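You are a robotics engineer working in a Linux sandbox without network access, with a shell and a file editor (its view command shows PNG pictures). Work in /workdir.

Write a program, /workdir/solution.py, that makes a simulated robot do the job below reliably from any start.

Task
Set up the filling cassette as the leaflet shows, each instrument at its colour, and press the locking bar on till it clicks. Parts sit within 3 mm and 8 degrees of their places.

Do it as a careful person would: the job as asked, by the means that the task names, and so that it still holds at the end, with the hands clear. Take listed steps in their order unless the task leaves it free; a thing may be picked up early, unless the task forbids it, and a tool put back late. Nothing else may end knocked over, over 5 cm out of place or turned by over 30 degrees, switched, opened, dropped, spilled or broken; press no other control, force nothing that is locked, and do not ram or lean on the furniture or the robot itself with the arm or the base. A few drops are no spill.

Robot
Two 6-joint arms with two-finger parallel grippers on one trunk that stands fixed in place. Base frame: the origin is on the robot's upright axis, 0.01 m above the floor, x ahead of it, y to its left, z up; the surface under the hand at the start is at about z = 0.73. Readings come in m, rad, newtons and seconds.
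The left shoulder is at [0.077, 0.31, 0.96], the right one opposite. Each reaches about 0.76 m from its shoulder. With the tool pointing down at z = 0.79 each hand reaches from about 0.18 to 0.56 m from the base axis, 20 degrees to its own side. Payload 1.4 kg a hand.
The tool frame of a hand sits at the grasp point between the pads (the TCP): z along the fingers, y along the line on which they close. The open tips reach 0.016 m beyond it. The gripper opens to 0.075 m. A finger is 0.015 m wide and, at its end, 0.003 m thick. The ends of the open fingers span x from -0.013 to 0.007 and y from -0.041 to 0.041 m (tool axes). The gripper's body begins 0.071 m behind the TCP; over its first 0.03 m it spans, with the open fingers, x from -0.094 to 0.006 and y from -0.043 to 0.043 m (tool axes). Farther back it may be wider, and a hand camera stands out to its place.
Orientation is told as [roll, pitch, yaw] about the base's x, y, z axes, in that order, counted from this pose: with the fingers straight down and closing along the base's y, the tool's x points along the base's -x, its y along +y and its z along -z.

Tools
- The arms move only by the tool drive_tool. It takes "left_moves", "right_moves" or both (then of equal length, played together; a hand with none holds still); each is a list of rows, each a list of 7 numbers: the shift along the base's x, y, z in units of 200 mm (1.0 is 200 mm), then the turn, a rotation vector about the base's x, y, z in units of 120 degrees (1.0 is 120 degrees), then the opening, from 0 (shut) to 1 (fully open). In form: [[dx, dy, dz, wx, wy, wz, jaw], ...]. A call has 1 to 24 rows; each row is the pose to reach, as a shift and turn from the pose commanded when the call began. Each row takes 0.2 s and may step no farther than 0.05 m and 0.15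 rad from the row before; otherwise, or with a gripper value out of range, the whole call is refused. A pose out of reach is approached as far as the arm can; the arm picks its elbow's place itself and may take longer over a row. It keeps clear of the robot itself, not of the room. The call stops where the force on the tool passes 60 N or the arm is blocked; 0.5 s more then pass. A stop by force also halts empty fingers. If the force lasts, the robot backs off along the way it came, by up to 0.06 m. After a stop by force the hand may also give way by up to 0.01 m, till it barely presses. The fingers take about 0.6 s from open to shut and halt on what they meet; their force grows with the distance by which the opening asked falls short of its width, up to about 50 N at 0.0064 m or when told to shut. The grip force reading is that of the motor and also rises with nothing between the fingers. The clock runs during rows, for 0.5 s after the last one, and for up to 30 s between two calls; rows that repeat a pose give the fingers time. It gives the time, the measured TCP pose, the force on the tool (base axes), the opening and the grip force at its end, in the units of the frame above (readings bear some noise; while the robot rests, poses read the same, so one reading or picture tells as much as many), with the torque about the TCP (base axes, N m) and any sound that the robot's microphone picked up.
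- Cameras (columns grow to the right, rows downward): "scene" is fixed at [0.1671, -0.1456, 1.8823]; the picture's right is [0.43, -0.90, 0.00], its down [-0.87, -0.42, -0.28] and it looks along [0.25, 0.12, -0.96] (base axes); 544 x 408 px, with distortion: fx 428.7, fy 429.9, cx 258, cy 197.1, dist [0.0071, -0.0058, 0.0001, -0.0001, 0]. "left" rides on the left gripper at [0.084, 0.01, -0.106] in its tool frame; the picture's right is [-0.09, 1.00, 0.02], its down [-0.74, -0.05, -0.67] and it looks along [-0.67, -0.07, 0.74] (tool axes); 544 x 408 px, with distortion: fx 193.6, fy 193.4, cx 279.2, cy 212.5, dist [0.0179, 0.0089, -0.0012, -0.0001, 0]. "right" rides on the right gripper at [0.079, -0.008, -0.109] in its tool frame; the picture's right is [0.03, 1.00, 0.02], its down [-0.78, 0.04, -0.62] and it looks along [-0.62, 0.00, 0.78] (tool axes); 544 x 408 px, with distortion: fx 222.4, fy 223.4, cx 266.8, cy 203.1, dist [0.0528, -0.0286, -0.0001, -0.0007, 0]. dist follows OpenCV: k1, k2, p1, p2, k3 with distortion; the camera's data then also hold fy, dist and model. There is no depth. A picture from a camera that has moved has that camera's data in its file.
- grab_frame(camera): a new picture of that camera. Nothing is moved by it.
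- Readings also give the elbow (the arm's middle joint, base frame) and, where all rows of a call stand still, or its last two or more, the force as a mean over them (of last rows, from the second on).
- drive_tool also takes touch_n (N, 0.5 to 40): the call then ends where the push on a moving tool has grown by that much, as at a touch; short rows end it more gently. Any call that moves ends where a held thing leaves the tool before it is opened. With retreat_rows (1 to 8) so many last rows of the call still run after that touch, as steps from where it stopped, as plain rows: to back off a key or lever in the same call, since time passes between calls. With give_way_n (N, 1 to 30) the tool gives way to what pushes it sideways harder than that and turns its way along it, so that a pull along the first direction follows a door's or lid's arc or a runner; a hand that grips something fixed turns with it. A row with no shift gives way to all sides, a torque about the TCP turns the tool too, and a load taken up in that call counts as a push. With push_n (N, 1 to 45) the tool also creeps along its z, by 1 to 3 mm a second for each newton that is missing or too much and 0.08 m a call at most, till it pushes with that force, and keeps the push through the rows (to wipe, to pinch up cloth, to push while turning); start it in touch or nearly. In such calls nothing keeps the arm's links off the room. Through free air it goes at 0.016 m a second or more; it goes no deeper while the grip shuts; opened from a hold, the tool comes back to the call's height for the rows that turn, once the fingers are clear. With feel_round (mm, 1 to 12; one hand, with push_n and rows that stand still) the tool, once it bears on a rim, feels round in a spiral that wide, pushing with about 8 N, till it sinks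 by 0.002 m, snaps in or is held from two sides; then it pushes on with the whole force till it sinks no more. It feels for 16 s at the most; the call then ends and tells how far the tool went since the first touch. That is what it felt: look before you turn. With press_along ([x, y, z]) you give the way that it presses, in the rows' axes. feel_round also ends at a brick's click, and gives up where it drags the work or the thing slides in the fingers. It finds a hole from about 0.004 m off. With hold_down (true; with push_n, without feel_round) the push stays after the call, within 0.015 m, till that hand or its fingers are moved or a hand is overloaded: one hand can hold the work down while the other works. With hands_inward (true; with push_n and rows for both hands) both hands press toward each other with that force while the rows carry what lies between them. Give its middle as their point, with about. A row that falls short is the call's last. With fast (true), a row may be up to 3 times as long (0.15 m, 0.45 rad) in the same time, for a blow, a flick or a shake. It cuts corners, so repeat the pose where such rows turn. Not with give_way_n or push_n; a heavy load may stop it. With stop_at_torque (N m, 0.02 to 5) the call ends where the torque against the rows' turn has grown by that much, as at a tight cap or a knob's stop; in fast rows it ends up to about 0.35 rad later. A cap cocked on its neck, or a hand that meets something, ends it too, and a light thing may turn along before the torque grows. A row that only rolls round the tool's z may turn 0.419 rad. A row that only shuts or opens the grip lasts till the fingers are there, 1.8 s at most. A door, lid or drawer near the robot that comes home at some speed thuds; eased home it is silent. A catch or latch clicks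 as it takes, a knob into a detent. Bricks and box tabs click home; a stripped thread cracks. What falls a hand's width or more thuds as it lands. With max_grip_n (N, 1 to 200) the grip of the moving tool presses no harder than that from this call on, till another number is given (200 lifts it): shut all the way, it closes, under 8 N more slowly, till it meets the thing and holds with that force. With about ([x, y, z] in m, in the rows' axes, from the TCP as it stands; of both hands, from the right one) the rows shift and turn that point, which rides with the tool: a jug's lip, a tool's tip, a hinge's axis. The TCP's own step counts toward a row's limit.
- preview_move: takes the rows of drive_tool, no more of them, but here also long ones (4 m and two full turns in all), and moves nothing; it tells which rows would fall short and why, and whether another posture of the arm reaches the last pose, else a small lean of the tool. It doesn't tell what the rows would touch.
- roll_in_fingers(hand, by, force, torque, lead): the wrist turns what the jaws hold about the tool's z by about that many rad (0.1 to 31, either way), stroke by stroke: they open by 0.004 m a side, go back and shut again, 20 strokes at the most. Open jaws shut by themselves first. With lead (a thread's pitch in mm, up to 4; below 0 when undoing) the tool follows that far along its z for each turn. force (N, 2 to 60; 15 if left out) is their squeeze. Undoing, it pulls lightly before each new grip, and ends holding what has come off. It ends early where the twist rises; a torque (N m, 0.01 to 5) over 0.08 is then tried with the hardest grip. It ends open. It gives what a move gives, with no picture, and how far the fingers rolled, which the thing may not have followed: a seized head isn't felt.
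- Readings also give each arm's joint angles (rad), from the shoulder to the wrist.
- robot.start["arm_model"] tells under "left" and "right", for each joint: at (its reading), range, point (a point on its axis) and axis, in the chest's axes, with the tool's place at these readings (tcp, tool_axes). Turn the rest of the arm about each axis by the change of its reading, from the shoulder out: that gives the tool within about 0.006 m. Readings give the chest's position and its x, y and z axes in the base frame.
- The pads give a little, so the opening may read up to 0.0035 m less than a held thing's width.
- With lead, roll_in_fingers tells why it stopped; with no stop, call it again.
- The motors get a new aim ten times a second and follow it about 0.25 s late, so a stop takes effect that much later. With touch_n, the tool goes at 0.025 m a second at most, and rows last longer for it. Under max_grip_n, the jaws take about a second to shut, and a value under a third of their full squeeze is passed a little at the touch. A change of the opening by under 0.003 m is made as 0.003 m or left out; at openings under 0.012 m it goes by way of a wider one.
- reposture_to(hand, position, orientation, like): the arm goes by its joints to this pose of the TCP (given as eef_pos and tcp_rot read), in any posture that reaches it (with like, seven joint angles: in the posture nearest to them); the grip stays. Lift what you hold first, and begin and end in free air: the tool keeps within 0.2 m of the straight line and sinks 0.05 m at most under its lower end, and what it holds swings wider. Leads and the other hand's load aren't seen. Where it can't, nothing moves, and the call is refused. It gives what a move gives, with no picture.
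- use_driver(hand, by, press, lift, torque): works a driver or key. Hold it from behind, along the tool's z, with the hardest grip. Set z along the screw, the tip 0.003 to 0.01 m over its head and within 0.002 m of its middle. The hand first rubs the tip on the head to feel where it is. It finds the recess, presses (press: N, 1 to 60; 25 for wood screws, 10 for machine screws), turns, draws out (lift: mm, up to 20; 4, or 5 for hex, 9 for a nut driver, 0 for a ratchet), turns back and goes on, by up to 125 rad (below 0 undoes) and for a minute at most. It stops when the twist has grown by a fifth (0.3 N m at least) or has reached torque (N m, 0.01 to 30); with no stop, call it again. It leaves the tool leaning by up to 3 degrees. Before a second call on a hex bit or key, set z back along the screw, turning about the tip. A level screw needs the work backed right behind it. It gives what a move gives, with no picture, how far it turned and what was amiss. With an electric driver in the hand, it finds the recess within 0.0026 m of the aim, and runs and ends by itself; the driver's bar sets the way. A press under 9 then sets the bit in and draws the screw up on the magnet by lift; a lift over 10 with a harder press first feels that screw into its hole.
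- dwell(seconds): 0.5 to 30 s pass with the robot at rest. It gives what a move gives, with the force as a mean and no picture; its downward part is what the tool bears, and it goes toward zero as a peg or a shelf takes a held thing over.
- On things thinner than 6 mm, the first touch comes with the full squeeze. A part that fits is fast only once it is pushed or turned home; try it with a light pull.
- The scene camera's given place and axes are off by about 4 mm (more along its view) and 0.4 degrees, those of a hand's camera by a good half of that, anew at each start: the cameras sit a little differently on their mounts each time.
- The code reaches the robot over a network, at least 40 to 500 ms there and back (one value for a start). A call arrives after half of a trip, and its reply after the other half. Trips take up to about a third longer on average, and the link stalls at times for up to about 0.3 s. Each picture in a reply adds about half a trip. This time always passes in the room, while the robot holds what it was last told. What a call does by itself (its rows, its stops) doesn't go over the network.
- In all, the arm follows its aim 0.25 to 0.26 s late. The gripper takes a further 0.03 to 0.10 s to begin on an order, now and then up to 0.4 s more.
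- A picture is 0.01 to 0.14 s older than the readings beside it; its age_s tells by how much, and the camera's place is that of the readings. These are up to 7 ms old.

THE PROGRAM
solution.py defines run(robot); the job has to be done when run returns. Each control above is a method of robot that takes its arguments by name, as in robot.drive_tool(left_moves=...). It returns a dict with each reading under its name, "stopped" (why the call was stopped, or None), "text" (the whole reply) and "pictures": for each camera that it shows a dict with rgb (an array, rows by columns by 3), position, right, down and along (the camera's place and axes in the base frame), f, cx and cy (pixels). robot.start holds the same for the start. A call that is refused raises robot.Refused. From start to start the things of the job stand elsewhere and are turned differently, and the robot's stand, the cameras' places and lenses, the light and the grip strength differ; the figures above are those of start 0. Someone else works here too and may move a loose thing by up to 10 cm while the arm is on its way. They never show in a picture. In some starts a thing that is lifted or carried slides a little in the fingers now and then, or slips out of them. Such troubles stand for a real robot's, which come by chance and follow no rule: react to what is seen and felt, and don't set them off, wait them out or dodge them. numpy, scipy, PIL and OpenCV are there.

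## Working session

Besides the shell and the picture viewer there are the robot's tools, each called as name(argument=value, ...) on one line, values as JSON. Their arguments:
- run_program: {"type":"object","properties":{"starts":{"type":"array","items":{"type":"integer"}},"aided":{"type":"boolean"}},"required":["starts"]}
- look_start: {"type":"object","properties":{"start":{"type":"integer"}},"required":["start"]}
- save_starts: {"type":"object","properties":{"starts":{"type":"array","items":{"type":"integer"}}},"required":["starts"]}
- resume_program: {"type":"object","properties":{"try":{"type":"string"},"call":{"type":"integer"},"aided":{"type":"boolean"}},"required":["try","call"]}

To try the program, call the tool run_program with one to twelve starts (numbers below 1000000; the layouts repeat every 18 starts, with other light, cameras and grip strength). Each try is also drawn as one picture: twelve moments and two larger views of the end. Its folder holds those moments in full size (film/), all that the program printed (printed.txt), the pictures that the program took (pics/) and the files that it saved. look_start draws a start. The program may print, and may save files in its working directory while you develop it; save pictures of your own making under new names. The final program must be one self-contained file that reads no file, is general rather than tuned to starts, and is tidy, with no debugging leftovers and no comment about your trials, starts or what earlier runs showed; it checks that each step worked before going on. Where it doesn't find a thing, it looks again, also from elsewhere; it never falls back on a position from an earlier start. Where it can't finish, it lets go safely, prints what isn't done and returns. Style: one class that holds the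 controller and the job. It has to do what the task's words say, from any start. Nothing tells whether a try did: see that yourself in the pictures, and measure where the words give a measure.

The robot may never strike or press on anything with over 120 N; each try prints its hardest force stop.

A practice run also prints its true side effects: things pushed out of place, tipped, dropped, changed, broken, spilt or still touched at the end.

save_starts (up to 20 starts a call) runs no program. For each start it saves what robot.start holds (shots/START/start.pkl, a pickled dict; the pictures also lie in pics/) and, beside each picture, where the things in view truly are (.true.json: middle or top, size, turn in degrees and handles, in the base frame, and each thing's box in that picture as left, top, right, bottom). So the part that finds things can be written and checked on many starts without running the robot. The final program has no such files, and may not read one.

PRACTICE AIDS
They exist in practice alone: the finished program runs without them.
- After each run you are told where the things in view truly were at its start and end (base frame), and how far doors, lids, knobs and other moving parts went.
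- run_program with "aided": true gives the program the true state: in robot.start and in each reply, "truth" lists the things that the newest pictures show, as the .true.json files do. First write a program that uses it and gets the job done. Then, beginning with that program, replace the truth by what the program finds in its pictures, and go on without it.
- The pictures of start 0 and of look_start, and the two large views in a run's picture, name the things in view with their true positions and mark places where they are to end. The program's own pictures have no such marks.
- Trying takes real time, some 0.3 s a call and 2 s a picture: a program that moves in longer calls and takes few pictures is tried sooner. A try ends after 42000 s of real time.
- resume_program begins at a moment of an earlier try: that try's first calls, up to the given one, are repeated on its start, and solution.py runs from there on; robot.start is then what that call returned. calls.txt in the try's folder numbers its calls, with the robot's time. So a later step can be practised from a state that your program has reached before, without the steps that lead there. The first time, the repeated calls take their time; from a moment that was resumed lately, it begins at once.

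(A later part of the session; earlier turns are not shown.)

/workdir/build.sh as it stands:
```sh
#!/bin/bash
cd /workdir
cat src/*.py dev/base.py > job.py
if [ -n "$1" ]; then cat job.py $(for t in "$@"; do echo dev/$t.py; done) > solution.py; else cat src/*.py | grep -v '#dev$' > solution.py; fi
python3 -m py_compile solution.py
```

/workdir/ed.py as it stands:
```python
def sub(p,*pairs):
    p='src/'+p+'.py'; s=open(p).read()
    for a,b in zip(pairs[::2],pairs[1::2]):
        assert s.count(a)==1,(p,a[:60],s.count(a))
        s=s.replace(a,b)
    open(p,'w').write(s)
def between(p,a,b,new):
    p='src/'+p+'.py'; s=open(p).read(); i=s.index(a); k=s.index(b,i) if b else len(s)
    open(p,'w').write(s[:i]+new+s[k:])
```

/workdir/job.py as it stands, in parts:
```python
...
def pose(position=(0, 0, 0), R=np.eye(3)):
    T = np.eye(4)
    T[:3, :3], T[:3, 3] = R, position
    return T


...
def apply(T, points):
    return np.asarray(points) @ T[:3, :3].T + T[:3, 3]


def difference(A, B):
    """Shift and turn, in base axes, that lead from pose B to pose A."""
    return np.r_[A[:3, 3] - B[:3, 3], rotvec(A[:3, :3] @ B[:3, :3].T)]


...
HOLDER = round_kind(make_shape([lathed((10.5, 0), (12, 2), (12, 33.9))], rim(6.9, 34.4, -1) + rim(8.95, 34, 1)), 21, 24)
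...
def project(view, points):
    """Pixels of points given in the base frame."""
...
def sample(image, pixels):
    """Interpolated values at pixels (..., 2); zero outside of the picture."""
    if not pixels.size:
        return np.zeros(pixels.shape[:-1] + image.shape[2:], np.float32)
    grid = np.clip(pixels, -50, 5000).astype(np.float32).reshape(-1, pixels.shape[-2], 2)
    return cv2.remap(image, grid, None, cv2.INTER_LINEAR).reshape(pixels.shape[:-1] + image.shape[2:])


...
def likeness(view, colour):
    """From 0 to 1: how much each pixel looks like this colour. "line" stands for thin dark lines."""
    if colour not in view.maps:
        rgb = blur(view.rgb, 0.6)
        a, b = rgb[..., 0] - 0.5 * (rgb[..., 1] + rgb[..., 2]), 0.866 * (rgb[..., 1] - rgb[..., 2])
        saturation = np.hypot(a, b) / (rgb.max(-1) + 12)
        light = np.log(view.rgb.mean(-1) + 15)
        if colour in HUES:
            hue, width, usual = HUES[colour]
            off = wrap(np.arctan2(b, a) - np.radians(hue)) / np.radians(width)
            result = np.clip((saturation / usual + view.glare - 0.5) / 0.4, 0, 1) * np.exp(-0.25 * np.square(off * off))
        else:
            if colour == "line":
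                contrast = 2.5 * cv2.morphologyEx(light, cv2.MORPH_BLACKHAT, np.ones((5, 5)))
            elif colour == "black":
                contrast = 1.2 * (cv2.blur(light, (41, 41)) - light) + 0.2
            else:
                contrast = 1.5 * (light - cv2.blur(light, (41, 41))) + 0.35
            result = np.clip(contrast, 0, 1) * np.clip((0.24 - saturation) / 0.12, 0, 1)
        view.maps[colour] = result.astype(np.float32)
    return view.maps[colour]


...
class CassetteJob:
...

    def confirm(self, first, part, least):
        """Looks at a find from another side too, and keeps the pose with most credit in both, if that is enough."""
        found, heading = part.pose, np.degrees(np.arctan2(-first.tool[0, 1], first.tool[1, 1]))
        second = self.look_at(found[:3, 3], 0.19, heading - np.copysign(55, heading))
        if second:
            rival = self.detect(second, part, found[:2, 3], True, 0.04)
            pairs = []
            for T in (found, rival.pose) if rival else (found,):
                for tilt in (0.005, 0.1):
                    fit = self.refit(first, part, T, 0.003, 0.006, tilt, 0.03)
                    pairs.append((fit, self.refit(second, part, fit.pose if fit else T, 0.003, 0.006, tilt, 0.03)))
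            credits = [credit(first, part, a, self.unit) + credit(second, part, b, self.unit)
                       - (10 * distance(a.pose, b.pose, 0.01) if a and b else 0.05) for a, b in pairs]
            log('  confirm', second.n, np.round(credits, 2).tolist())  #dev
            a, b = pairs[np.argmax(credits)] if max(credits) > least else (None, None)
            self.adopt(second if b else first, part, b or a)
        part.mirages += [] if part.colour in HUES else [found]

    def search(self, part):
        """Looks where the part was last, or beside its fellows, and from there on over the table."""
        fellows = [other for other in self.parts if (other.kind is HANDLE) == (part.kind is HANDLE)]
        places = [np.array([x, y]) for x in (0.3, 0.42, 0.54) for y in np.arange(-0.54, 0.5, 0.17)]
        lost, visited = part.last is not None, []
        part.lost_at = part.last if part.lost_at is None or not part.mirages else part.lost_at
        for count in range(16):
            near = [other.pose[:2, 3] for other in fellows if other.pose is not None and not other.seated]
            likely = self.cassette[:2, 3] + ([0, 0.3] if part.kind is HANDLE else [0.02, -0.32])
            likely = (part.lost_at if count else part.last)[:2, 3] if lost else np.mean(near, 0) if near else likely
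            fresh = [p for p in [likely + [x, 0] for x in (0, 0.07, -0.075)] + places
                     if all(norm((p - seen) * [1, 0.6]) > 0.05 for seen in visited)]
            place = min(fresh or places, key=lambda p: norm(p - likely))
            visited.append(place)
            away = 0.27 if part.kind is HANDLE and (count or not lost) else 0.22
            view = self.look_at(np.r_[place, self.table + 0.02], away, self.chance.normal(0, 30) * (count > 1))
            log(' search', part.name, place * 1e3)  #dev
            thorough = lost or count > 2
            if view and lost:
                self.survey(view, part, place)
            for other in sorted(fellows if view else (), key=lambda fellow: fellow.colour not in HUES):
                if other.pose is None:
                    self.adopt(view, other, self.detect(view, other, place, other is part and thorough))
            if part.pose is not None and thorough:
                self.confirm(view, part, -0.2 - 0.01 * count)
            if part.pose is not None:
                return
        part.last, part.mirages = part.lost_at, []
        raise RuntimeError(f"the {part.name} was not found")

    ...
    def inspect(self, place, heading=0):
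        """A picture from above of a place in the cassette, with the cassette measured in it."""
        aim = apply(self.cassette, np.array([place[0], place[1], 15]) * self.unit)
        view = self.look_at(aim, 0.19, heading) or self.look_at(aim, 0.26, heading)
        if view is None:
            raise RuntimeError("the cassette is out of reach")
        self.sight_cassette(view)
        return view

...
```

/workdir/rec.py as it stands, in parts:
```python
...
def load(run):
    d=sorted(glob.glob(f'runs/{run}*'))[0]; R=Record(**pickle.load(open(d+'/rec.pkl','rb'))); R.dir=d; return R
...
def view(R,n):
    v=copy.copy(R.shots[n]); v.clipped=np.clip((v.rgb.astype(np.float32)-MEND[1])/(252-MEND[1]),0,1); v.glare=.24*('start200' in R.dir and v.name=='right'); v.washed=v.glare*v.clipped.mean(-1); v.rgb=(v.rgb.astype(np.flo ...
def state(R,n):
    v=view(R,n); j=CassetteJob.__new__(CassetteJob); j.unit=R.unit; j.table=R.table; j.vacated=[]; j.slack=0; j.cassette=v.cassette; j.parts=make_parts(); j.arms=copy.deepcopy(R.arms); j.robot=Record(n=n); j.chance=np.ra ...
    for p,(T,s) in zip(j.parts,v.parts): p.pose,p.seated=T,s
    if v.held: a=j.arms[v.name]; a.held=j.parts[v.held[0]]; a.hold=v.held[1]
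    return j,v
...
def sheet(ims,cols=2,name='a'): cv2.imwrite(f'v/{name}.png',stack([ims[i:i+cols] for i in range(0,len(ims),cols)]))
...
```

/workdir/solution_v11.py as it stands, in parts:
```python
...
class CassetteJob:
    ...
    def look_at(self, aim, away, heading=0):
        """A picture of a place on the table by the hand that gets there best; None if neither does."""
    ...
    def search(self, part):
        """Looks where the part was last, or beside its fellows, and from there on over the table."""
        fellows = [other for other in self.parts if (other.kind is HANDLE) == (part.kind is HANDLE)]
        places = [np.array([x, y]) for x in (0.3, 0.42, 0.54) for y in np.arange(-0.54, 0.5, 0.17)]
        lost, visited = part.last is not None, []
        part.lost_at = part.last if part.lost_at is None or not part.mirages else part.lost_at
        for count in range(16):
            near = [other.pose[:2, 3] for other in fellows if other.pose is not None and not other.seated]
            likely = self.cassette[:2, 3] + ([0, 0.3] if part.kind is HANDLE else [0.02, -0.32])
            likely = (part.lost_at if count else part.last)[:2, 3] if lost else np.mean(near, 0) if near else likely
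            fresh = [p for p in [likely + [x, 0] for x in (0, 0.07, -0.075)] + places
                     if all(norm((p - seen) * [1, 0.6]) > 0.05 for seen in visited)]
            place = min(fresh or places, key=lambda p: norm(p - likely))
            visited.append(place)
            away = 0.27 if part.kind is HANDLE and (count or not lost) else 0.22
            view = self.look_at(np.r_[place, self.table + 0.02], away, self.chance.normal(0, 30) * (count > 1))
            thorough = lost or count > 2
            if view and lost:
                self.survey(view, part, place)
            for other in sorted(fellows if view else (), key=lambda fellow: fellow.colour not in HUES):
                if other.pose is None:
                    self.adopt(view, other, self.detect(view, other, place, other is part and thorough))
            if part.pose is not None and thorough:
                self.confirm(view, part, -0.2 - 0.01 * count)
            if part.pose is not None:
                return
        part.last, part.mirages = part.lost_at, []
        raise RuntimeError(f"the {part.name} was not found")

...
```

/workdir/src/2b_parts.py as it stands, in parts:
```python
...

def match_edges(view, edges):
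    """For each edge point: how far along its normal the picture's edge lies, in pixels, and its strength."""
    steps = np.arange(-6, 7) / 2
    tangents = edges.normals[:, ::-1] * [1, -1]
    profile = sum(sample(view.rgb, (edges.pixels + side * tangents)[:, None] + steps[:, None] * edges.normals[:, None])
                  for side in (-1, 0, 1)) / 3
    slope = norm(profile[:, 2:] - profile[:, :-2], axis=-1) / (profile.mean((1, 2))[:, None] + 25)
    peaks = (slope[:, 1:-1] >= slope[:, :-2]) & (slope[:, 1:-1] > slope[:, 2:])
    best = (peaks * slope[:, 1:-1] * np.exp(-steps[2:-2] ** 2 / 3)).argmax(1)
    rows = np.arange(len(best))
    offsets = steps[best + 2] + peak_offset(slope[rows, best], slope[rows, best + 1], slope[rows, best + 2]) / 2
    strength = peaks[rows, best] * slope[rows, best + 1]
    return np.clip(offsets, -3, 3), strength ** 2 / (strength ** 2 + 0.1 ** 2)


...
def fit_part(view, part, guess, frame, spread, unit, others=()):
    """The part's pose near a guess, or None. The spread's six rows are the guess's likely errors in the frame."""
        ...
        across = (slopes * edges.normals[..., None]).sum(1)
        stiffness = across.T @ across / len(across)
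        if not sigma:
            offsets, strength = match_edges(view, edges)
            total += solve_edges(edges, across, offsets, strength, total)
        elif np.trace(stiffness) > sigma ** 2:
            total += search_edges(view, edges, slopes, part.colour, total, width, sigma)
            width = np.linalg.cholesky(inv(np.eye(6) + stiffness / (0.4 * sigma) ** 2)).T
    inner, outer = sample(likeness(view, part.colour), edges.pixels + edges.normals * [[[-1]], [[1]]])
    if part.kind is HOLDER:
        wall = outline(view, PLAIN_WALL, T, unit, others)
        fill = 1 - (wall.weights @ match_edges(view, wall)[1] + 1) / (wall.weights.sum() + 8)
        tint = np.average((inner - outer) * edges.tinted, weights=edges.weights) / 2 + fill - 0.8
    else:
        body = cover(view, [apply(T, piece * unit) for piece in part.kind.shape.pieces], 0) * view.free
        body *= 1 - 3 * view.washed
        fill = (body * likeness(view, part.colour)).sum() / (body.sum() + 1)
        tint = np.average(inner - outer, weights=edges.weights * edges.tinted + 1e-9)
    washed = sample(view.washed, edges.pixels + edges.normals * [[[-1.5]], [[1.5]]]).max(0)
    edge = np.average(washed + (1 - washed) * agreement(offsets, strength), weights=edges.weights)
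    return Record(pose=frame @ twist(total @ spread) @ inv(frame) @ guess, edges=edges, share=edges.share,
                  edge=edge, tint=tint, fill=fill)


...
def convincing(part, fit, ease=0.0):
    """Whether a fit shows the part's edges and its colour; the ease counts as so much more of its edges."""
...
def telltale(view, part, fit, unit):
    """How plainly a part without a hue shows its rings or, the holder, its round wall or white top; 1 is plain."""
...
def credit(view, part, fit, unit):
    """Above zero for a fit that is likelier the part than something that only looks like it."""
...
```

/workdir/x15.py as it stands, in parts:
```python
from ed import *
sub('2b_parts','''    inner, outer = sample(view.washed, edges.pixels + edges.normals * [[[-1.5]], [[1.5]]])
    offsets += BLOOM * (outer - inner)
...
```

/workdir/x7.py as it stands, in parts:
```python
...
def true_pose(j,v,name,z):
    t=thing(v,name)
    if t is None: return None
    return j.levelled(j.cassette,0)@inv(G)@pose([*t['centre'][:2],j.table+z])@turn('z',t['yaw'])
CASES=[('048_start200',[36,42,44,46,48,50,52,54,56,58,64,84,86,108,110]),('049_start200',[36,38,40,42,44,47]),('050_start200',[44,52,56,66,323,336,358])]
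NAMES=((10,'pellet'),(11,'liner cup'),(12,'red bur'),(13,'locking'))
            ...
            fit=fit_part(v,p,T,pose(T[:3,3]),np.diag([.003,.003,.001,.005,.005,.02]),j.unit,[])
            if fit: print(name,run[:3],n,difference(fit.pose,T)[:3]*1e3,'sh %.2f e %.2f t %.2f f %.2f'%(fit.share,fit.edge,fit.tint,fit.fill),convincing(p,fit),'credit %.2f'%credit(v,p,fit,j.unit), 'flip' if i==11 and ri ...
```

View /workdir/v/a.png

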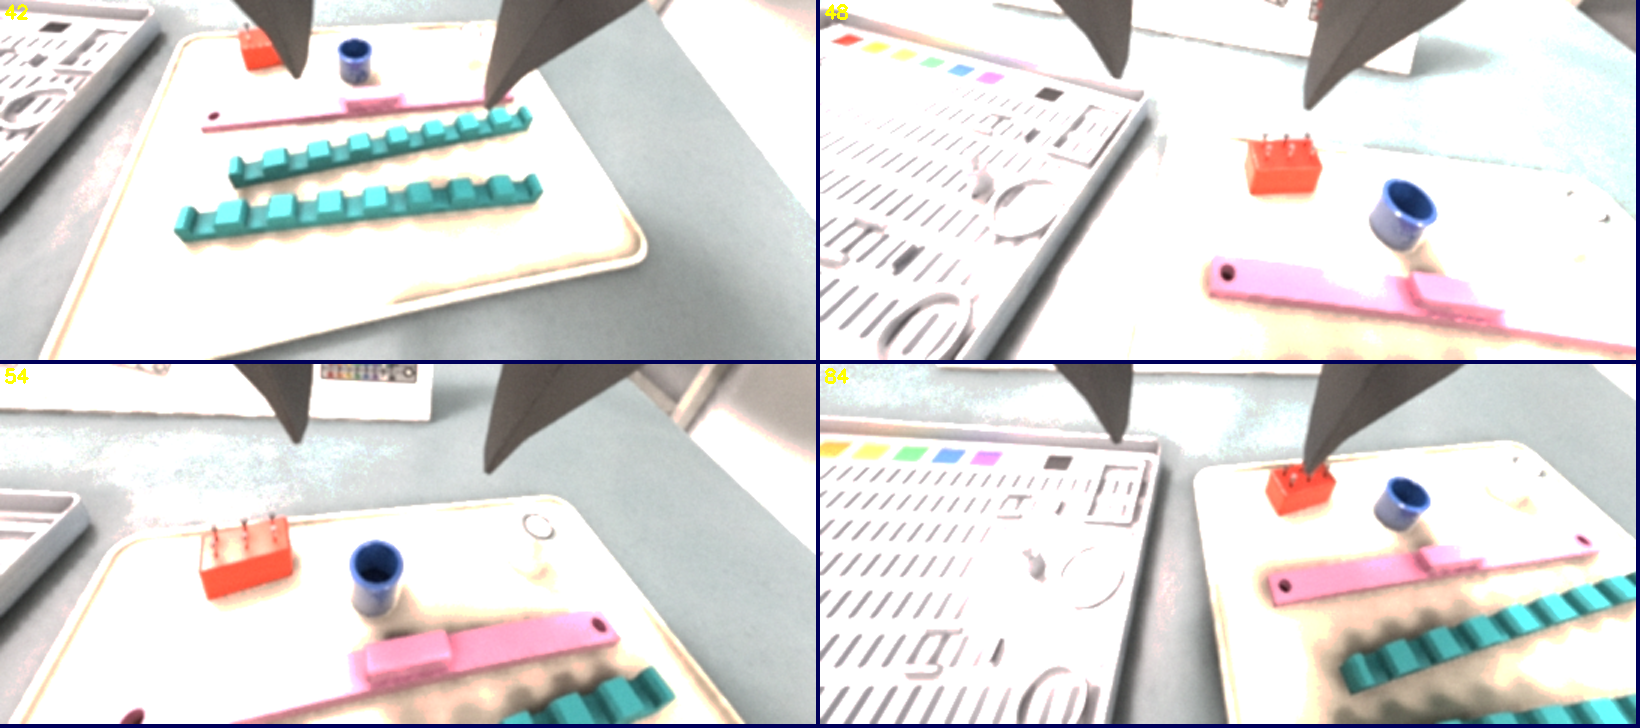

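```bash
cd /workdir && cp -r src src_v12a && python3 - <<'E'
from ed import *
sub('2b_parts','''    strength = peaks[rows, best] * slope[rows, best + 1]
    return np.clip(offsets, -3, 3), strength''','''    strength = peaks[rows, best] * slope[rows, best + 1]
    inner, outer = astride(view.washed, edges, 1.5)
    return np.clip(offsets + BLOOM * (outer - inner), -3, 3), strength''',
'''def match_edges(view, edges):''','''def astride(image, edges, pixels):
    """The image's values so many pixels inside and outside of the edge points."""
    return sample(image, edges.pixels + edges.normals * [[[-pixels]], [[pixels]]])


def match_edges(view, edges):''',
'''sample(likeness(view, part.colour), edges.pixels + edges.normals * [[[-1]], [[1]]])''','''astride(likeness(view, part.colour), edges, 1)''',
'''    washed = sample(view.washed, edges.pixels + edges.normals * [[[-1.5]], [[1.5]]]).max(0)
''','''    washed = astride(view.washed, edges, 1.5).max(0) if part.kind is HOLDER else view.glare
''')
E
sed -n 1,60p src/1a_geo.py
```

```text
"""Sets up the dental filling cassette: rails, instruments, small fittings, locking bar.

The slotted floor of the cassette serves as a measuring target for the hand cameras. It first
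calibrates both arms, and then guides every held part into its seat. Lengths are in metres;
tables of shapes are in millimetres at nominal size, and the common scale is measured.
"""
from contextlib import suppress
from types import SimpleNamespace as Record

import cv2
import numpy as np
from numpy.linalg import inv, norm
from scipy.optimize import least_squares
from scipy.spatial import ConvexHull
from scipy.spatial.transform import Rotation

MM = 0.001
UP = np.array([0.0, 0.0, 1.0])
HANDS = ("right", "left")
SIDE = {"left": 1.0, "right": -1.0}


# ---------------------------------------------------------------- poses

def rot(vector):
    return cv2.Rodrigues(np.array(vector, float))[0]


def rotvec(R):
    return Rotation.from_matrix(R).as_rotvec()


def pose(position=(0, 0, 0), R=np.eye(3)):
    T = np.eye(4)
    T[:3, :3], T[:3, 3] = R, position
    return T


def twist(v):
    return pose(v[:3], rot(v[3:]))


def untwist(T):
    return np.r_[T[:3, 3], rotvec(T[:3, :3])]


def turn(axis, degrees):
    return pose(R=rot(np.eye(3)["xyz".index(axis)] * np.radians(degrees)))


def raised(T, height):
    return pose(UP * height) @ T


def apply(T, points):
    return np.asarray(points) @ T[:3, :3].T + T[:3, 3]


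def difference(A, B):
    """Shift and turn, in base axes, that lead from pose B to pose A."""
```

```bash
cd /workdir && sed -i 's/offsets + BLOOM \* (outer - inner)/offsets + BLOOM[0] * (outer - inner)/' src/2b_parts.py && echo 'BLOOM=[0]' > src/2bb.py && cat src/*.py dev/base.py > job.py && cat > x16.py <<'E'
from x7 import *
import job
Rs={r:load(r) for r,_ in CASES}
for b in (0,1.5,3):
  job.BLOOM[0]=b
  for i,name in NAMES:
    E=[];C=[]
    for run,ns in CASES:
        R=Rs[run]
        for n in ns:
            j,v=state(R,n)
            for p in j.parts: p.pose=None
            p=j.parts[i]; T=true_pose(j,v,name,.0055)
            if T is None: continue
            fit=fit_part(v,p,T,pose(T[:3,3]),np.diag([.003,.003,.004,.005,.005,.02]),j.unit,[])
            if fit and fit.share>.7: E.append([*difference(fit.pose,T)[:3]*1e3-[4.5,-1,0],fit.edge*10,fit.tint*10,fit.fill*10]); C.append(convincing(p,fit))
    print(b,name,len(E),'conv',sum(C),np.median(E,0),np.std(E,0))
E
time python3 x16.py
```

```text
0 pellet 20 conv 20 [-1.8  0.9  3.3  4.3  1.6  9.3] [1.1 1.5 1.3 0.8 0.6 0.3]
0 liner cup 22 conv 20 [-0.3  0.1  0.5  5.8  1.6  5.9] [1.4 1.2 1.7 0.5 1.  0.8]
0 red bur 10 conv 10 [-1.3  0.   2.2  6.8  4.7  9.7] [0.8 0.7 1.  0.4 0.7 0.5]
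0 locking 18 conv 11 [-0.6 -0.2  0.4  6.   0.4  4.3] [0.8 0.7 0.8 0.3 0.7 0.7]
1.5 pellet 20 conv 20 [-1.5  0.9  3.   4.3  1.6  9.2] [1.2 1.5 1.2 0.9 0.6 0.3]
1.5 liner cup 22 conv 20 [-0.7  0.   0.8  6.   1.4  5.9] [1.3 1.1 1.3 0.4 1.  0.8]
1.5 red bur 10 conv 10 [-1.7  0.   3.3  6.8  4.8  9.6] [0.9 0.7 1.1 0.5 0.7 0.5]
1.5 locking 18 conv 11 [-0.7 -0.4  0.9  5.8  0.6  4.3] [0.9 0.8 1.  0.3 0.7 0.7]
3 pellet 20 conv 20 [-1.5  1.1  2.8  4.3  1.6  9.2] [1.1 1.4 1.  0.8 0.6 0.3]
3 liner cup 22 conv 20 [-1.4 -0.1  1.5  6.   1.1  5.9] [1.2 1.  1.2 0.3 0.9 0.7]
3 red bur 10 conv 10 [-2.3  0.   4.3  6.7  4.6  9.6] [1.1 1.  1.3 0.5 0.7 0.5]
3 locking 18 conv 8 [-0.7 -0.3  1.1  5.5  0.8  4.3] [1.  0.8 1.  0.3 0.7 0.7]
real	0m36.973s
user	1m10.121s
sys	0m1.437s
```

```bash
cd /workdir && grep -n "HUES" -A4 src/1b_shapes.py | head -20 && python3 - <<'E'
from ed import *
sub('2b_parts','''    inner, outer = astride(view.washed, edges, 1.5)
    return np.clip(offsets + BLOOM[0] * (outer - inner), -3, 3), strength''','''    return np.clip(offsets, -3, 3), strength''')
sub('2a_vis','''np.radians(hue)) / np.radians(width)
            result = np.clip((saturation / usual + view.glare - 0.5) / 0.4, 0, 1) * np.exp(-0.25 * np.square(off * off))''','''np.radians(hue)) / np.radians(width + BLOOM[0] * view.washed)
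            vivid = np.clip((saturation / usual + view.glare - 0.5) / 0.4, 0, 1)
            result = vivid * np.exp(-0.25 * np.square(off * off))''')
E
cat src/*.py dev/base.py > job.py; sed -i 's/for b in (0,1.5,3)/for b in (50,100,200)/' x16.py; python3 x16.py
```

```text
146:HUES = {"red": (1, 12, 0.45), "orange": (26, 11, 0.45), "yellow": (51, 11, 0.45), "green": (131, 20, 0.36),
147-        "blue": (216, 16, 0.48), "purple": (267, 18, 0.35), "teal": (174, 18, 0.45), "pink": (335, 16, 0.27),
148-        "copper": (7, 12, 0.55), "navy": (218, 18, 0.33)}
149-LANES = -115.0 + 26 * np.arange(8)
150-PATCHES = np.array([[(x, y, 0) for y in (-79, 79)] for x in LANES[:6]])
50 pellet 20 conv 20 [-1.8  0.9  3.3  4.3  1.6  9.3] [1.1 1.5 1.3 0.8 0.6 0.3]
50 liner cup 22 conv 20 [0.  0.1 0.4 5.8 1.7 6. ] [1.4 1.2 1.7 0.5 1.  0.8]
50 red bur 10 conv 10 [-1.3  0.   2.3  6.8  4.6  9.7] [0.8 0.7 1.  0.4 0.6 0.4]
50 locking 18 conv 14 [-0.5 -0.2  0.5  6.   0.6  4.9] [0.8 0.7 0.8 0.3 0.9 0.8]
100 pellet 20 conv 20 [-1.8  0.9  3.3  4.3  1.6  9.3] [1.1 1.5 1.3 0.8 0.6 0.3]
100 liner cup 22 conv 20 [0.1 0.2 0.4 5.8 1.8 6. ] [1.4 1.2 1.7 0.5 0.9 0.8]
100 red bur 10 conv 10 [-1.4  0.   2.2  6.8  4.5  9.7] [0.8 0.6 1.  0.4 0.6 0.4]
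100 locking 18 conv 14 [-0.5 -0.2  0.5  6.   0.6  5.4] [0.8 0.7 0.8 0.3 1.  0.9]
200 pellet 20 conv 20 [-1.8  0.9  3.3  4.3  1.6  9.3] [1.1 1.5 1.3 0.8 0.6 0.3]
200 liner cup 22 conv 20 [0.  0.2 0.4 5.8 1.8 6. ] [1.4 1.2 1.7 0.5 0.9 0.8]
200 red bur 10 conv 10 [-1.4  0.   2.1  6.8  4.4  9.8] [0.8 0.7 1.  0.4 0.6 0.3]
200 locking 18 conv 11 [-0.7 -0.3  0.4  5.9  0.5  5.6] [0.9 0.8 1.2 0.5 1.4 1. ]
```

```bash
cd /workdir && rm src/2bb.py && python3 - <<'E'
from ed import *
sub('2a_vis','BLOOM[0] *','80 *')
sub('3b_job','''            view = self.look_at(np.r_[place, self.table + 0.02], away, self.chance.normal(0, 30) * (count > 1))
''','''            view = None
            with suppress(RuntimeError):
                view = self.look_at(np.r_[place, self.table + 0.02], away, self.chance.normal(0, 30) * (count > 1))
''')
E
./build.sh full
```

```text
(no output)
```

run_program(starts=[200,83], aided=true)

```text
start 200: the program ran to its end; ended at 1423 s after 498 calls; force stops 0; side effects: none; picture: runs/052_start200/film.png
truly, at the start (base frame, m): filling cassette middle [0.469, 0.002, 0.753], turned -80.0 degrees; silicone rail middle [0.466, -0.325, 0.752], turned 108.0 degrees; silicone rail middle [0.507, -0.329, 0.752], turned 116.0 degrees; red mirror middle [0.457, 0.268, 0.756], turned -103.0 degrees; orange explorer middle [0.475, 0.347, 0.756], turned -103.0 degrees; yellow pocket probe middle [0.446, 0.216, 0.756], turned -103.0 degrees; green excavator middle [0.487, 0.399, 0.756], turned -103.0 degrees; blue plugger middle [0.469, 0.321, 0.756], turned -103.0 degrees; purple burnisher middle [0.451, 0.242, 0.756], turned -103.0 degrees; white liner applicator middle [0.481, 0.372, 0.756], turned -103.0 degrees;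 black composite paddle middle [0.463, 0.294, 0.756], turned -103.0 degrees; red bur stand middle [0.563, -0.217, 0.761], turned -148.0 degrees; liner cup middle [0.566, -0.283, 0.756], turned 128.0 degrees; pellet holder middle [0.605, -0.368, 0.759], turned -99.0 degrees; locking bar middle [0.535, -0.305, 0.752], turned 111.0 degrees; grey drying tray middle [0.466, 0.307, 0.749], turned -103.0 degrees
truly, at the end (base frame, m): filling cassette middle [0.469, 0.002, 0.753], turned -80.0 degrees; silicone rail middle [0.429, 0.018, 0.752], turned 100.0 degrees; silicone rail middle [0.502, 0.031, 0.752], turned 100.0 degrees; red mirror middle [0.451, 0.108, 0.756], turned -81.0 degrees; orange explorer middle [0.456, 0.084, 0.756], turned -80.0 degrees; yellow pocket probe middle [0.46, 0.06, 0.756], turned -81.0 degrees; green excavator middle [0.464, 0.037, 0.756], turned -80.0 degrees; blue plugger middle [0.468, 0.013, 0.756], turned -81.0 degrees; purple burnisher middle [0.471, -0.011, 0.756], turned -81.0 degrees; white liner applicator middle [0.476, -0.034, 0.756], turned -81.0 degrees; black composite paddle middle [0.479, -0.058, 0.756], turned -80.0 degrees; red bur stand middle [0.563, -0.217, 0.761], turned -148.0 degrees; liner cup middle [0.566, -0.283, 0.756], turned 128.0 degrees; pellet holder middle [0.605, -0.368, 0.759], turned -99.0 degrees; locking bar middle [0.535, -0.305, 0.752], turned 111.0 degrees; grey drying tray middle [0.466, 0.307, 0.749], turned -103.0 degrees
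Stopped: the pellet holder is not where it was. Not done: pellet holder, liner cup, bur stand, locking bar.
real 1758 s, 498 calls, 192 pictures, not seated: ['pellet holder', 'liner cup', 'bur stand', 'locking bar']

start 83: the program ran to its end; ended at 1094 s after 548 calls; force stops 0; side effects: none; picture: runs/052_start83/film.png
truly, at the start (base frame, m): filling cassette middle [0.479, -0.121, 0.749], turned 178.0 degrees; silicone rail middle [0.424, -0.468, 0.748], turned 92.0 degrees; silicone rail middle [0.478, -0.438, 0.748], turned 90.0 degrees; red mirror middle [0.495, 0.144, 0.752], turned -76.0 degrees; orange explorer middle [0.475, 0.226, 0.752], turned -76.0 degrees; yellow pocket probe middle [0.51, 0.09, 0.752], turned -76.0 degrees; green excavator middle [0.462, 0.28, 0.752], turned -76.0 degrees; blue plugger middle [0.482, 0.199, 0.752], turned -76.0 degrees; purple burnisher middle [0.503, 0.117, 0.752], turned -76.0 degrees; white liner applicator middle [0.469, 0.252, 0.752], turned -76.0 degrees; black composite paddle middle [0.489, 0.171, 0.752], turned -76.0 degrees; red bur stand middle [0.556, -0.377, 0.757], turned -91.0 degrees; liner cup middle [0.572, -0.449, 0.752], turned 16.0 degrees; pellet holder middle [0.552, -0.531, 0.755], turned 173.0 degrees; locking bar middle [0.51, -0.464, 0.748], turned 89.0 degrees; cream fittings tray middle [0.498, -0.454, 0.738], turned -94.0 degrees
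truly, at the end (base frame, m): filling cassette middle [0.48, -0.121, 0.749], turned 178.0 degrees; silicone rail middle [0.501, -0.161, 0.748], turned 178.0 degrees; silicone rail middle [0.504, -0.084, 0.748], turned 178.0 degrees; red mirror middle [0.59, -0.126, 0.752], turned 177.0 degrees; orange explorer middle [0.565, -0.125, 0.752], turned 177.0 degrees; yellow pocket probe middle [0.54, -0.125, 0.752], turned -3.0 degrees; green excavator middle [0.515, -0.122, 0.752], turned 177.0 degrees; blue plugger middle [0.49, -0.122, 0.752], turned 177.0 degrees; purple burnisher middle [0.465, -0.12, 0.752], turned 178.0 degrees; white liner applicator middle [0.44, -0.12, 0.752], turned 177.0 degrees; black composite paddle middle [0.415, -0.118, 0.752], turned 177.0 degrees; red bur stand middle [0.365, -0.17, 0.756], turned -2.0 degrees; liner cup middle [0.368, -0.114, 0.752], turned 49.0 degrees; pellet holder middle [0.37, -0.059, 0.755], turned -131.0 degrees; locking bar middle [0.503, -0.122, 0.768], turned 178.0 degrees; cream fittings tray middle [0.498, -0.454, 0.738], turned -94.0 degrees
The cassette is set up, and the locking bar has clicked.
real 1193 s, 548 calls, 169 pictures, not seated: []
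```

```bash
cd /workdir && grep -vE "^    (fit|cassette)" runs/052_start200/log.txt | awk '/pellet/{p=1} p' | grep -E "pellet|SETBACK|PLAN|confirm|found" | cut -c1-170 | head -120; grep "pellet" runs/052_start200/log.txt | tail -30 | cut -c1-170
```

```text
 search pellet holder [ 510.4 -332.7]
  found 42 bur stand [ 559.9 -242.   741.4] [-0.  0.  1.]
 search pellet holder [ 590.3 -314.6]
 search pellet holder [ 445.3 -314.6]
 search pellet holder [ 540. -200.]
  found 48 pellet holder [ 488.9 -128.7  742.6] [-0.   0.2  1. ]
PLAN 48 rail right yaw 23 pitch 20 roll -0 > yaw 7 pitch 20 roll 0 cost 0.6 [-0.  -0.  17.8] 
PLAN 73 rail right yaw 15 pitch 5 roll -0 > yaw 7 pitch 5 roll 0 cost 0.1 [ 0.  -0.  16.4] 
PLAN 94 red instrument left yaw -15 pitch 0 roll 0 > yaw 7 pitch 0 roll 0 cost 3.0 [12.1  0.  -0.5] 
PLAN 118 orange instrument left yaw -16 pitch 5 roll 0 > yaw 6 pitch 5 roll 0 cost 1.0 [-0.   0.   3.6] 
PLAN 141 yellow instrument left yaw -16 pitch 5 roll 0 > yaw 6 pitch 5 roll 0 cost 0.1 [-0.  -0.   0.1] 
PLAN 166 yellow instrument left yaw 7 pitch 5 roll 0 > yaw 6 pitch 5 roll 0 cost 0.2 [0.  0.  0.1] 
PLAN 187 green instrument left yaw -16 pitch 10 roll 0 > yaw 6 pitch 10 roll 0 cost 0.2 [0.  0.  0.7] 
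PLAN 208 blue instrument left yaw -16 pitch 15 roll 0 > yaw 7 pitch 15 roll -0 cost 0.3 [0.  0.  1.1] 
PLAN 232 purple instrument left yaw -16 pitch 20 roll 0 > yaw 7 pitch 20 roll -0 cost 0.5 [-0.   0.   1.5] 
PLAN 253 white instrument left yaw -15 pitch 25 roll 0 > yaw 7 pitch 25 roll -0 cost 0.8 [0.  0.  1.9] 
PLAN 278 black instrument left yaw -16 pitch 25 roll -11 > yaw 7 pitch 24 roll -11 cost 3.7 [-12.1  -0.3   1.6] 
PLAN 303 black instrument right yaw 6 pitch 25 roll 0 > yaw 7 pitch 25 roll 0 cost 4.3 [-18.6   0.    1.9] 
PLAN 319 pellet holder right yaw 90 pitch 10 roll 2 > yaw 67 pitch -1 roll 1 cost 0.2 [ 0.   0.1 20.2] 
PLAN 321 pellet holder right yaw 90 pitch 20 roll -2 > yaw 66 pitch -5 roll 0 cost 0.7 [ 0.   0.6 20.9] 
PLAN 323 pellet holder right yaw -77 pitch -10 roll 4 > yaw 67 pitch 22 roll 0 cost 0.7 [-0.1  0.3 20.1] 
SETBACK 326 the pellet holder could not be measured
 search pellet holder [ 481.6 -117.6]
 search pellet holder [ 551.6 -117.6]
 search pellet holder [ 406.6 -117.6]
 search pellet holder [ 540. -200.]
 search pellet holder [ 420. -200.]
 search pellet holder [540. -30.]
 search pellet holder [420. -30.]
 search pellet holder [ 300. -200.]
 search pellet holder [300. -30.]
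 search pellet holder [ 540. -370.]
 search pellet holder [ 420. -370.]
 search pellet holder [540. 140.]
 search pellet holder [420. 140.]
  found 353 pellet holder [534.  122.6 752.6] [ 0.  1. -0.]
  confirm 355 [-0.3, -0.3]
  found 353 pellet holder [532.1 122.3 754.9] [-0.  1.  0.]
PLAN 355 pellet holder right yaw 7 pitch 45 roll -0 > yaw -74 pitch 45 roll -0 cost 11.2 [ 0.   6.2 15.8] [ 487.3 -397.8  753.3]
SETBACK 359 the pellet holder is not where it was
 search pellet holder [ 481.6 -117.6]
 search pellet holder [ 551.6 -117.6]
 search pellet holder [ 406.6 -117.6]
  found 365 pellet holder [ 426.  -128.5  745.7] [ 0.2 -0.1  1. ]
  confirm 367 [-0.35, -0.28]
 search pellet holder [ 540. -200.]
 search pellet holder [ 420. -200.]
 search pellet holder [540. -30.]
 search pellet holder [420. -30.]
 search pellet holder [ 300. -200.]
 search pellet holder [300. -30.]
 search pellet holder [ 540. -370.]
 search pellet holder [ 420. -370.]
 search pellet holder [540. 140.]
  found 386 pellet holder [535.7  94.4 755.2] [-0.  1.  0.]
  confirm 388 [-0.32, -0.32]
 search pellet holder [420. 140.]
  found 390 pellet holder [371.4 212.4 751.8] [ 0. -1. -0.]
  confirm 392 [-0.59, -0.59, -0.52, -0.52]
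 search pellet holder [ 300. -370.]
 search pellet holder [300. 140.]
 search pellet holder [ 540. -540.]
SETBACK 401 the pellet holder was not found
 search pellet holder [ 481.6 -117.6]
 search pellet holder [ 551.6 -117.6]
 search pellet holder [ 406.6 -117.6]
 search pellet holder [ 540. -200.]
 search pellet holder [ 420. -200.]
 search pellet holder [540. -30.]
 search pellet holder [420. -30.]
 search pellet holder [ 300. -200.]
 search pellet holder [300. -30.]
 search pellet holder [ 540. -370.]
 search pellet holder [ 420. -370.]
 search pellet holder [540. 140.]
  found 426 pellet holder [532.  125.3 755.4] [-0.  1.  0.]
  confirm 428 [-0.34, -0.48]
 search pellet holder [420. 140.]
 search pellet holder [ 300. -370.]
 search pellet holder [300. 140.]
  found 436 pellet holder [367.   71.8 751.3] [ 0.  1. -0.]
  confirm 438 [-0.37, -0.38]
 search pellet holder [ 540. -540.]
SETBACK 441 the pellet holder was not found
 search pellet holder [ 481.6 -117.6]
 search pellet holder [ 551.6 -117.6]
 search pellet holder [ 406.6 -117.6]
  found 447 pellet holder [ 428.4 -127.8  743.9] [ 0.3 -0.1  1. ]
PLAN 447 pellet holder right yaw 44 pitch 10 roll -14 > yaw 66 pitch 1 roll 0 cost 0.2 [ 0.  0. 20.] 
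  JUDGE 449 pellet holder False [-0.4  0.2  0. ] 0.32
PLAN 449 pellet holder right yaw -53 pitch 10 roll -0 > yaw 67 pitch 10 roll 0 cost 0.3 [-0.  -0.  20.2] 
  JUDGE 451 pellet holder False [-1.3 -0.2 -0. ] 0.30
SETBACK 451 the pellet holder is not where it was
 search pellet holder [ 481.6 -117.6]
 search pellet holder [ 551.6 -117.6]
 search pellet holder [ 406.6 -117.6]
  found 457 pellet holder [ 430.9 -129.1  744.2] [ 0.3 -0.2  0.9]
PLAN 457 pellet holder right yaw 29 pitch 15 roll -17 > yaw 66 pitch 7 roll 0 cost 0.2 [ 0.1  0.  20.3] 
  JUDGE 459 pellet holder False [3.4 1.1 0. ] 0.42
SETBACK 462 the pellet holder is not where it was
 search pellet holder [ 429.1 -126.6]
 search pellet holder [ 481.6 -117.6]
 search pellet holder [ 551.6 -117.6]
 search pellet holder [ 540. -200.]
  found 470 pellet holder [ 425.4 -146.3  743.3] [-0.1  0.1  1. ]
PLAN 470 pellet holder right yaw -30 pitch 10 roll 2 > yaw -8 pitch 16 roll -0 cost 0.9 [-0.5  0.3 24.8] 
PLAN 472 pellet holder right yaw 15 pitch 10 roll -0 > yaw 67 pitch 10 roll 1 cost 0.2 [-0.  -0.  20.2] 
SETBACK 474 the pellet holder is not where it was
 search pellet holder [ 417.5 -126.5]
 search pellet holder [ 481.6 -117.6]
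 search pellet holder [ 551.6 -117.6]
  found 480 pellet holder [677.6  10.5 740.1] [0. 0. 1.]
SETBACK 480 no grip brings the pellet holder to its place
 search pellet holder [677.6  10.5]
 search pellet holder [ 481.6 -117.6]
 search pellet holder [ 551.6 -117.6]
 search pellet holder [ 406.6 -117.6]
 search pellet holder [ 540. -200.]
 search pellet holder [ 420. -200.]
  found 490 pellet holder [ 484.5 -130.9  742.6] [-0. -0.  1.]
    fit 492 pellet holder [   2.1    8.5    4.1 -193.7 -186.2    0. ] sh 0.93 e 0.37 t 0.12 f 0.88 
    fit 492 pellet holder [ 3.5 -1.  -2.5 -0.1 -1.1  0. ] sh 1.00 e 0.38 t -0.18 f 0.56 NO
    fit 492 pellet holder [  6.   -3.7  -3.4 -64.6 -73.8  -0. ] sh 0.99 e 0.40 t -0.11 f 0.61 NO
    fit 492 pellet holder [-1.4  2.3  3.5 -0.1  0.1  0.1] sh 0.84 e 0.41 t 0.11 f 0.91 
    fit 492 pellet holder [-1.5  6.   7.1 -0.1 21.4  0.7] sh 0.81 e 0.43 t 0.11 f 0.91 
    fit 492 pellet holder [ -5.3  -0.7   0.4   0.   -0.  125.7] sh 0.76 e 0.59 t -0.01 f 0.79 
    fit 492 pellet holder [-5.3  6.2  5.2 49.  51.3 91.4] sh 1.00 e 0.56 t -0.05 f 0.75 
    fit 492 pellet holder [  -0.2    6.2    1.5    0.    -0.2 -193.4] sh 0.93 e 0.35 t 0.04 f 0.84 NO
    fit 492 pellet holder [-4.1  4.5  6.9 11.3  1.6 24.2] sh 0.95 e 0.43 t 0.03 f 0.83 
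    fit 492 pellet holder [ 0.6  2.3  3.5 -0.1  0.1  1.2] sh 0.84 e 0.41 t 0.11 f 0.91 
    fit 492 pellet holder [  0.1   6.    7.2  -3.8  38.5 -17.1] sh 0.81 e 0.42 t 0.11 f 0.91 
    fit 492 pellet holder [ -3.3   1.3   0.3   0.    0.  125.2] sh 0.78 e 0.55 t -0.01 f 0.79 
    fit 492 pellet holder [-3.4  8.9  5.9 -0.1 40.2 99.4] sh 1.00 e 0.48 t -0.05 f 0.75 
    fit 492 pellet holder [-10.2  -9.5  -2.    0.8  -1.1  -0. ] sh 0.96 e 0.49 t -0.42 f 0.38 NO
    fit 492 pellet holder [ -13.8   -4.1   -3.  -135.2 -207.9   -0. ] sh 1.00 e 0.47 t 0.07 f 0.88 
PLAN 492 pellet holder right yaw -60 pitch 15 roll 4 > yaw 67 pitch -0 roll 0 cost 0.4 [ 0.1 -0.2 20.6] 
    fit 494 pellet holder [ -2.9  -3.8 -10.5   0.2   0.4  -0. ] sh 0.82 e 0.29 t -0.31 f 0.48 NO
    fit 494 pellet holder [-7.7  2.8 -0.6  0.7  0.8 -0. ] sh 1.00 e 0.31 t -0.40 f 0.39 NO
    fit 494 pellet holder [  -9.     3.5    3.1 -118.9   -7.9   -0. ] sh 1.00 e 0.40 t 0.10 f 0.88 
    fit 494 pellet holder [  3.8   2.2   0.2   0.   -0.1 112.3] sh 0.84 e 0.52 t -0.05 f 0.75 
    fit 494 pellet holder [   1.5   15.3    0.1 -108.   -39.8  160.7] sh 0.87 e 0.47 t -0.19 f 0.61 NO
    fit 494 pellet holder [ 2.6 -0.8  1.1  0.  -0.  32.7] sh 0.73 e 0.45 t -0.02 f 0.78 
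    fit 494 pellet holder [  2.3  -0.4   1.5  19.4 -28.6  59.3] sh 0.75 e 0.47 t -0.01 f 0.79 
    fit 494 pellet holder [-0.6  1.   3.2  0.9  0.4  0. ] sh 1.00 e 0.40 t -0.24 f 0.56 NO
    fit 494 pellet holder [  -1.8   -1.     7.6 -186.9 -227.8    0. ] sh 1.00 e 0.45 t 0.07 f 0.88 
PLAN 494 pellet holder right yaw 46 pitch 0 roll -21 > yaw 67 pitch 5 roll -0 cost 0.7 [-0.2 -0.2 23.3] 
    fit 496 pellet holder [ -9.8 -14.4  11.9   0.6  -0.6   0. ] sh 1.00 e 0.40 t -0.38 f 0.38 NO
    fit 496 pellet holder [-11.7 -13.4   2.9   0.9   0.7   0. ] sh 1.00 e 0.37 t 0.12 f 0.88 
    fit 496 pellet holder [ -0.1  -2.4  -0.7 -41.8 -60.2   0. ] sh 1.00 e 0.38 t -0.32 f 0.47 NO
SETBACK 496 the pellet holder is not where it was
```

```bash
cd /workdir && cat > x17.py <<'E'
from x7 import *
R=load(sys.argv[1]); ims=[]
for n in sorted(R.shots):
    if R.shots[n].name=='scene' or n<36: continue
    j,v=state(R,n)
    p=j.parts[10]; p.pose=None; T=true_pose(j,v,'pellet',.0055)
    if T is None: continue
    fit=fit_part(v,p,T,pose(T[:3,3]),np.diag([.003,.003,.002,.005,.005,.02]),j.unit,[])
    if fit and fit.share>.5 and norm(v.camera[:3,3]-T[:3,3])<.36:
        print(n,v.name,'d %.0f'%(1e3*norm(v.camera[:3,3]-T[:3,3])),'e %.2f t %.2f f %.2f'%(fit.edge,fit.tint,fit.fill),convincing(p,fit),'tell %.2f credit %.2f'%(telltale(v,p,fit,j.unit),credit(v,p,fit,j.unit)), (R.shots[n].rgb.min(-1)>245).mean().round(2))
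        u,w=project(v,apply(T,[[0,0,.017]]))[0]; im=cv2.getRectSubPix(np.ascontiguousarray(R.shots[n].rgb[...,::-1]),(60,60),(float(u),float(w))); im=np.ascontiguousarray(cv2.resize(im,None,fx=3,fy=3,interpolation=cv2.INTER_CUBIC)[::-1,::-1]); cv2.putText(im,str(n),(4,18),0,.6,(255,0,0),2); ims.append(im)
while len(ims)%8: ims.append(ims[0]*0)
sheet(ims,8)
E
python3 x17.py 052_start200
```

```text
36 right d 288 e 0.43 t 0.17 f 0.94 True tell 0.34 credit -0.32 0.27
44 right d 239 e 0.42 t 0.20 f 0.92 True tell 0.72 credit -0.03 0.33
46 right d 317 e 0.45 t 0.15 f 0.93 True tell 0.16 credit -0.44 0.26
48 right d 297 e 0.43 t 0.21 f 0.96 True tell 0.51 credit -0.16 0.32
53 right d 226 e 0.47 t 0.14 f 0.91 True tell 0.24 credit -0.38 0.34
57 right d 217 e 0.37 t 0.16 f 0.96 True tell 0.00 credit -0.63 0.42
334 right d 358 e 0.30 t 0.13 f 0.92 True tell 0.02 credit -0.72 0.42
346 right d 257 e 0.38 t 0.17 f 0.94 True tell 0.31 credit -0.40 0.38
348 right d 323 e 0.34 t 0.12 f 0.91 True tell 0.16 credit -0.58 0.28
369 right d 337 e 0.41 t 0.17 f 0.95 True tell 0.14 credit -0.48 0.38
381 right d 253 e 0.39 t 0.18 f 0.93 True tell 0.50 credit -0.24 0.38
383 right d 315 e 0.32 t 0.14 f 0.94 True tell 0.06 credit -0.65 0.25
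401 right d 258 e 0.47 t 0.22 f 0.92 True tell 0.97 credit 0.22 0.22
409 right d 318 e 0.40 t 0.14 f 0.93 True tell 0.11 credit -0.54 0.31
421 right d 260 e 0.34 t 0.13 f 0.91 True tell 0.20 credit -0.54 0.36
441 right d 295 e 0.24 t 0.06 f 0.86 False tell 0.00 credit -0.86 0.42
470 right d 294 e 0.33 t 0.20 f 0.97 True tell 0.29 credit -0.42 0.36
```

View /workdir/v/a.png

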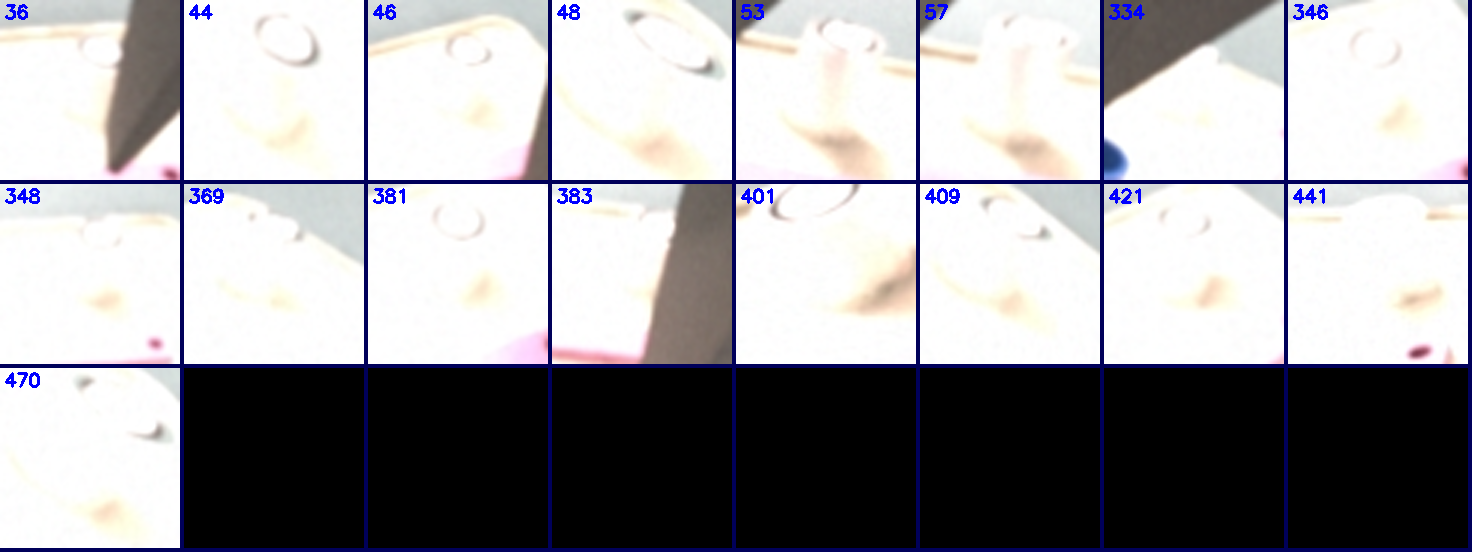

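```bash
cd /workdir && python3 - <<'E'
from ed import *
sub('3b_job','''        second = self.look_at(found[:3, 3], 0.19, heading - np.copysign(55, heading))
''','''        second = self.look_closely(found[:3, 3], heading - np.copysign(55, heading))
''','''    def confirm(self, first, part, least):''','''    def look_closely(self, aim, heading):
        return self.look_at(aim, 0.19, heading) or self.look_at(aim, 0.22, heading) or self.look_at(aim, 0.26, heading)

    def confirm(self, first, part, least):''',
'''        part.lost_at = part.last if part.lost_at is None or not part.mirages else part.lost_at
''','''        part.lost_at = part.lost_at if part.mirages else part.last
''','''            likely = (part.lost_at if count else part.last)[:2, 3] if lost else np.mean(near, 0) if near else likely
''','''            hint = part.lost_at if count else part.last
            likely = hint[:2, 3] if hint is not None else np.mean(near, 0) if near else likely
''')
sub('3c_job','''        view = self.look_at(aim, 0.19, heading) or self.look_at(aim, 0.26, heading)
''','''        view = self.look_closely(aim, heading)
''')
E
grep -n "lost_at\|mirages" src/*.py; ./build.sh full; awk 'length>120' <(cat src/*.py | grep -v '#dev$')
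```

```text
src/1b_shapes.py:186:                   turns=kind.turns[:1] if colour == "red" else kind.turns, seated=False, lost_at=None, mirages=[])
src/3b_job.py:158:                    score -= 0.1 * sum(norm((fit.pose - mirage)[:2, 3]) < 0.025 for mirage in part.mirages)
src/3b_job.py:220:        part.mirages += [] if part.colour in HUES else [found]
src/3b_job.py:227:        part.lost_at = part.lost_at if part.mirages else part.last
src/3b_job.py:231:            hint = part.lost_at if count else part.last
src/3b_job.py:252:        part.last, part.mirages = part.lost_at, []
src/3c_job.py:113:        part.last, part.mirages, self.slack = part.pose, [], 0
```

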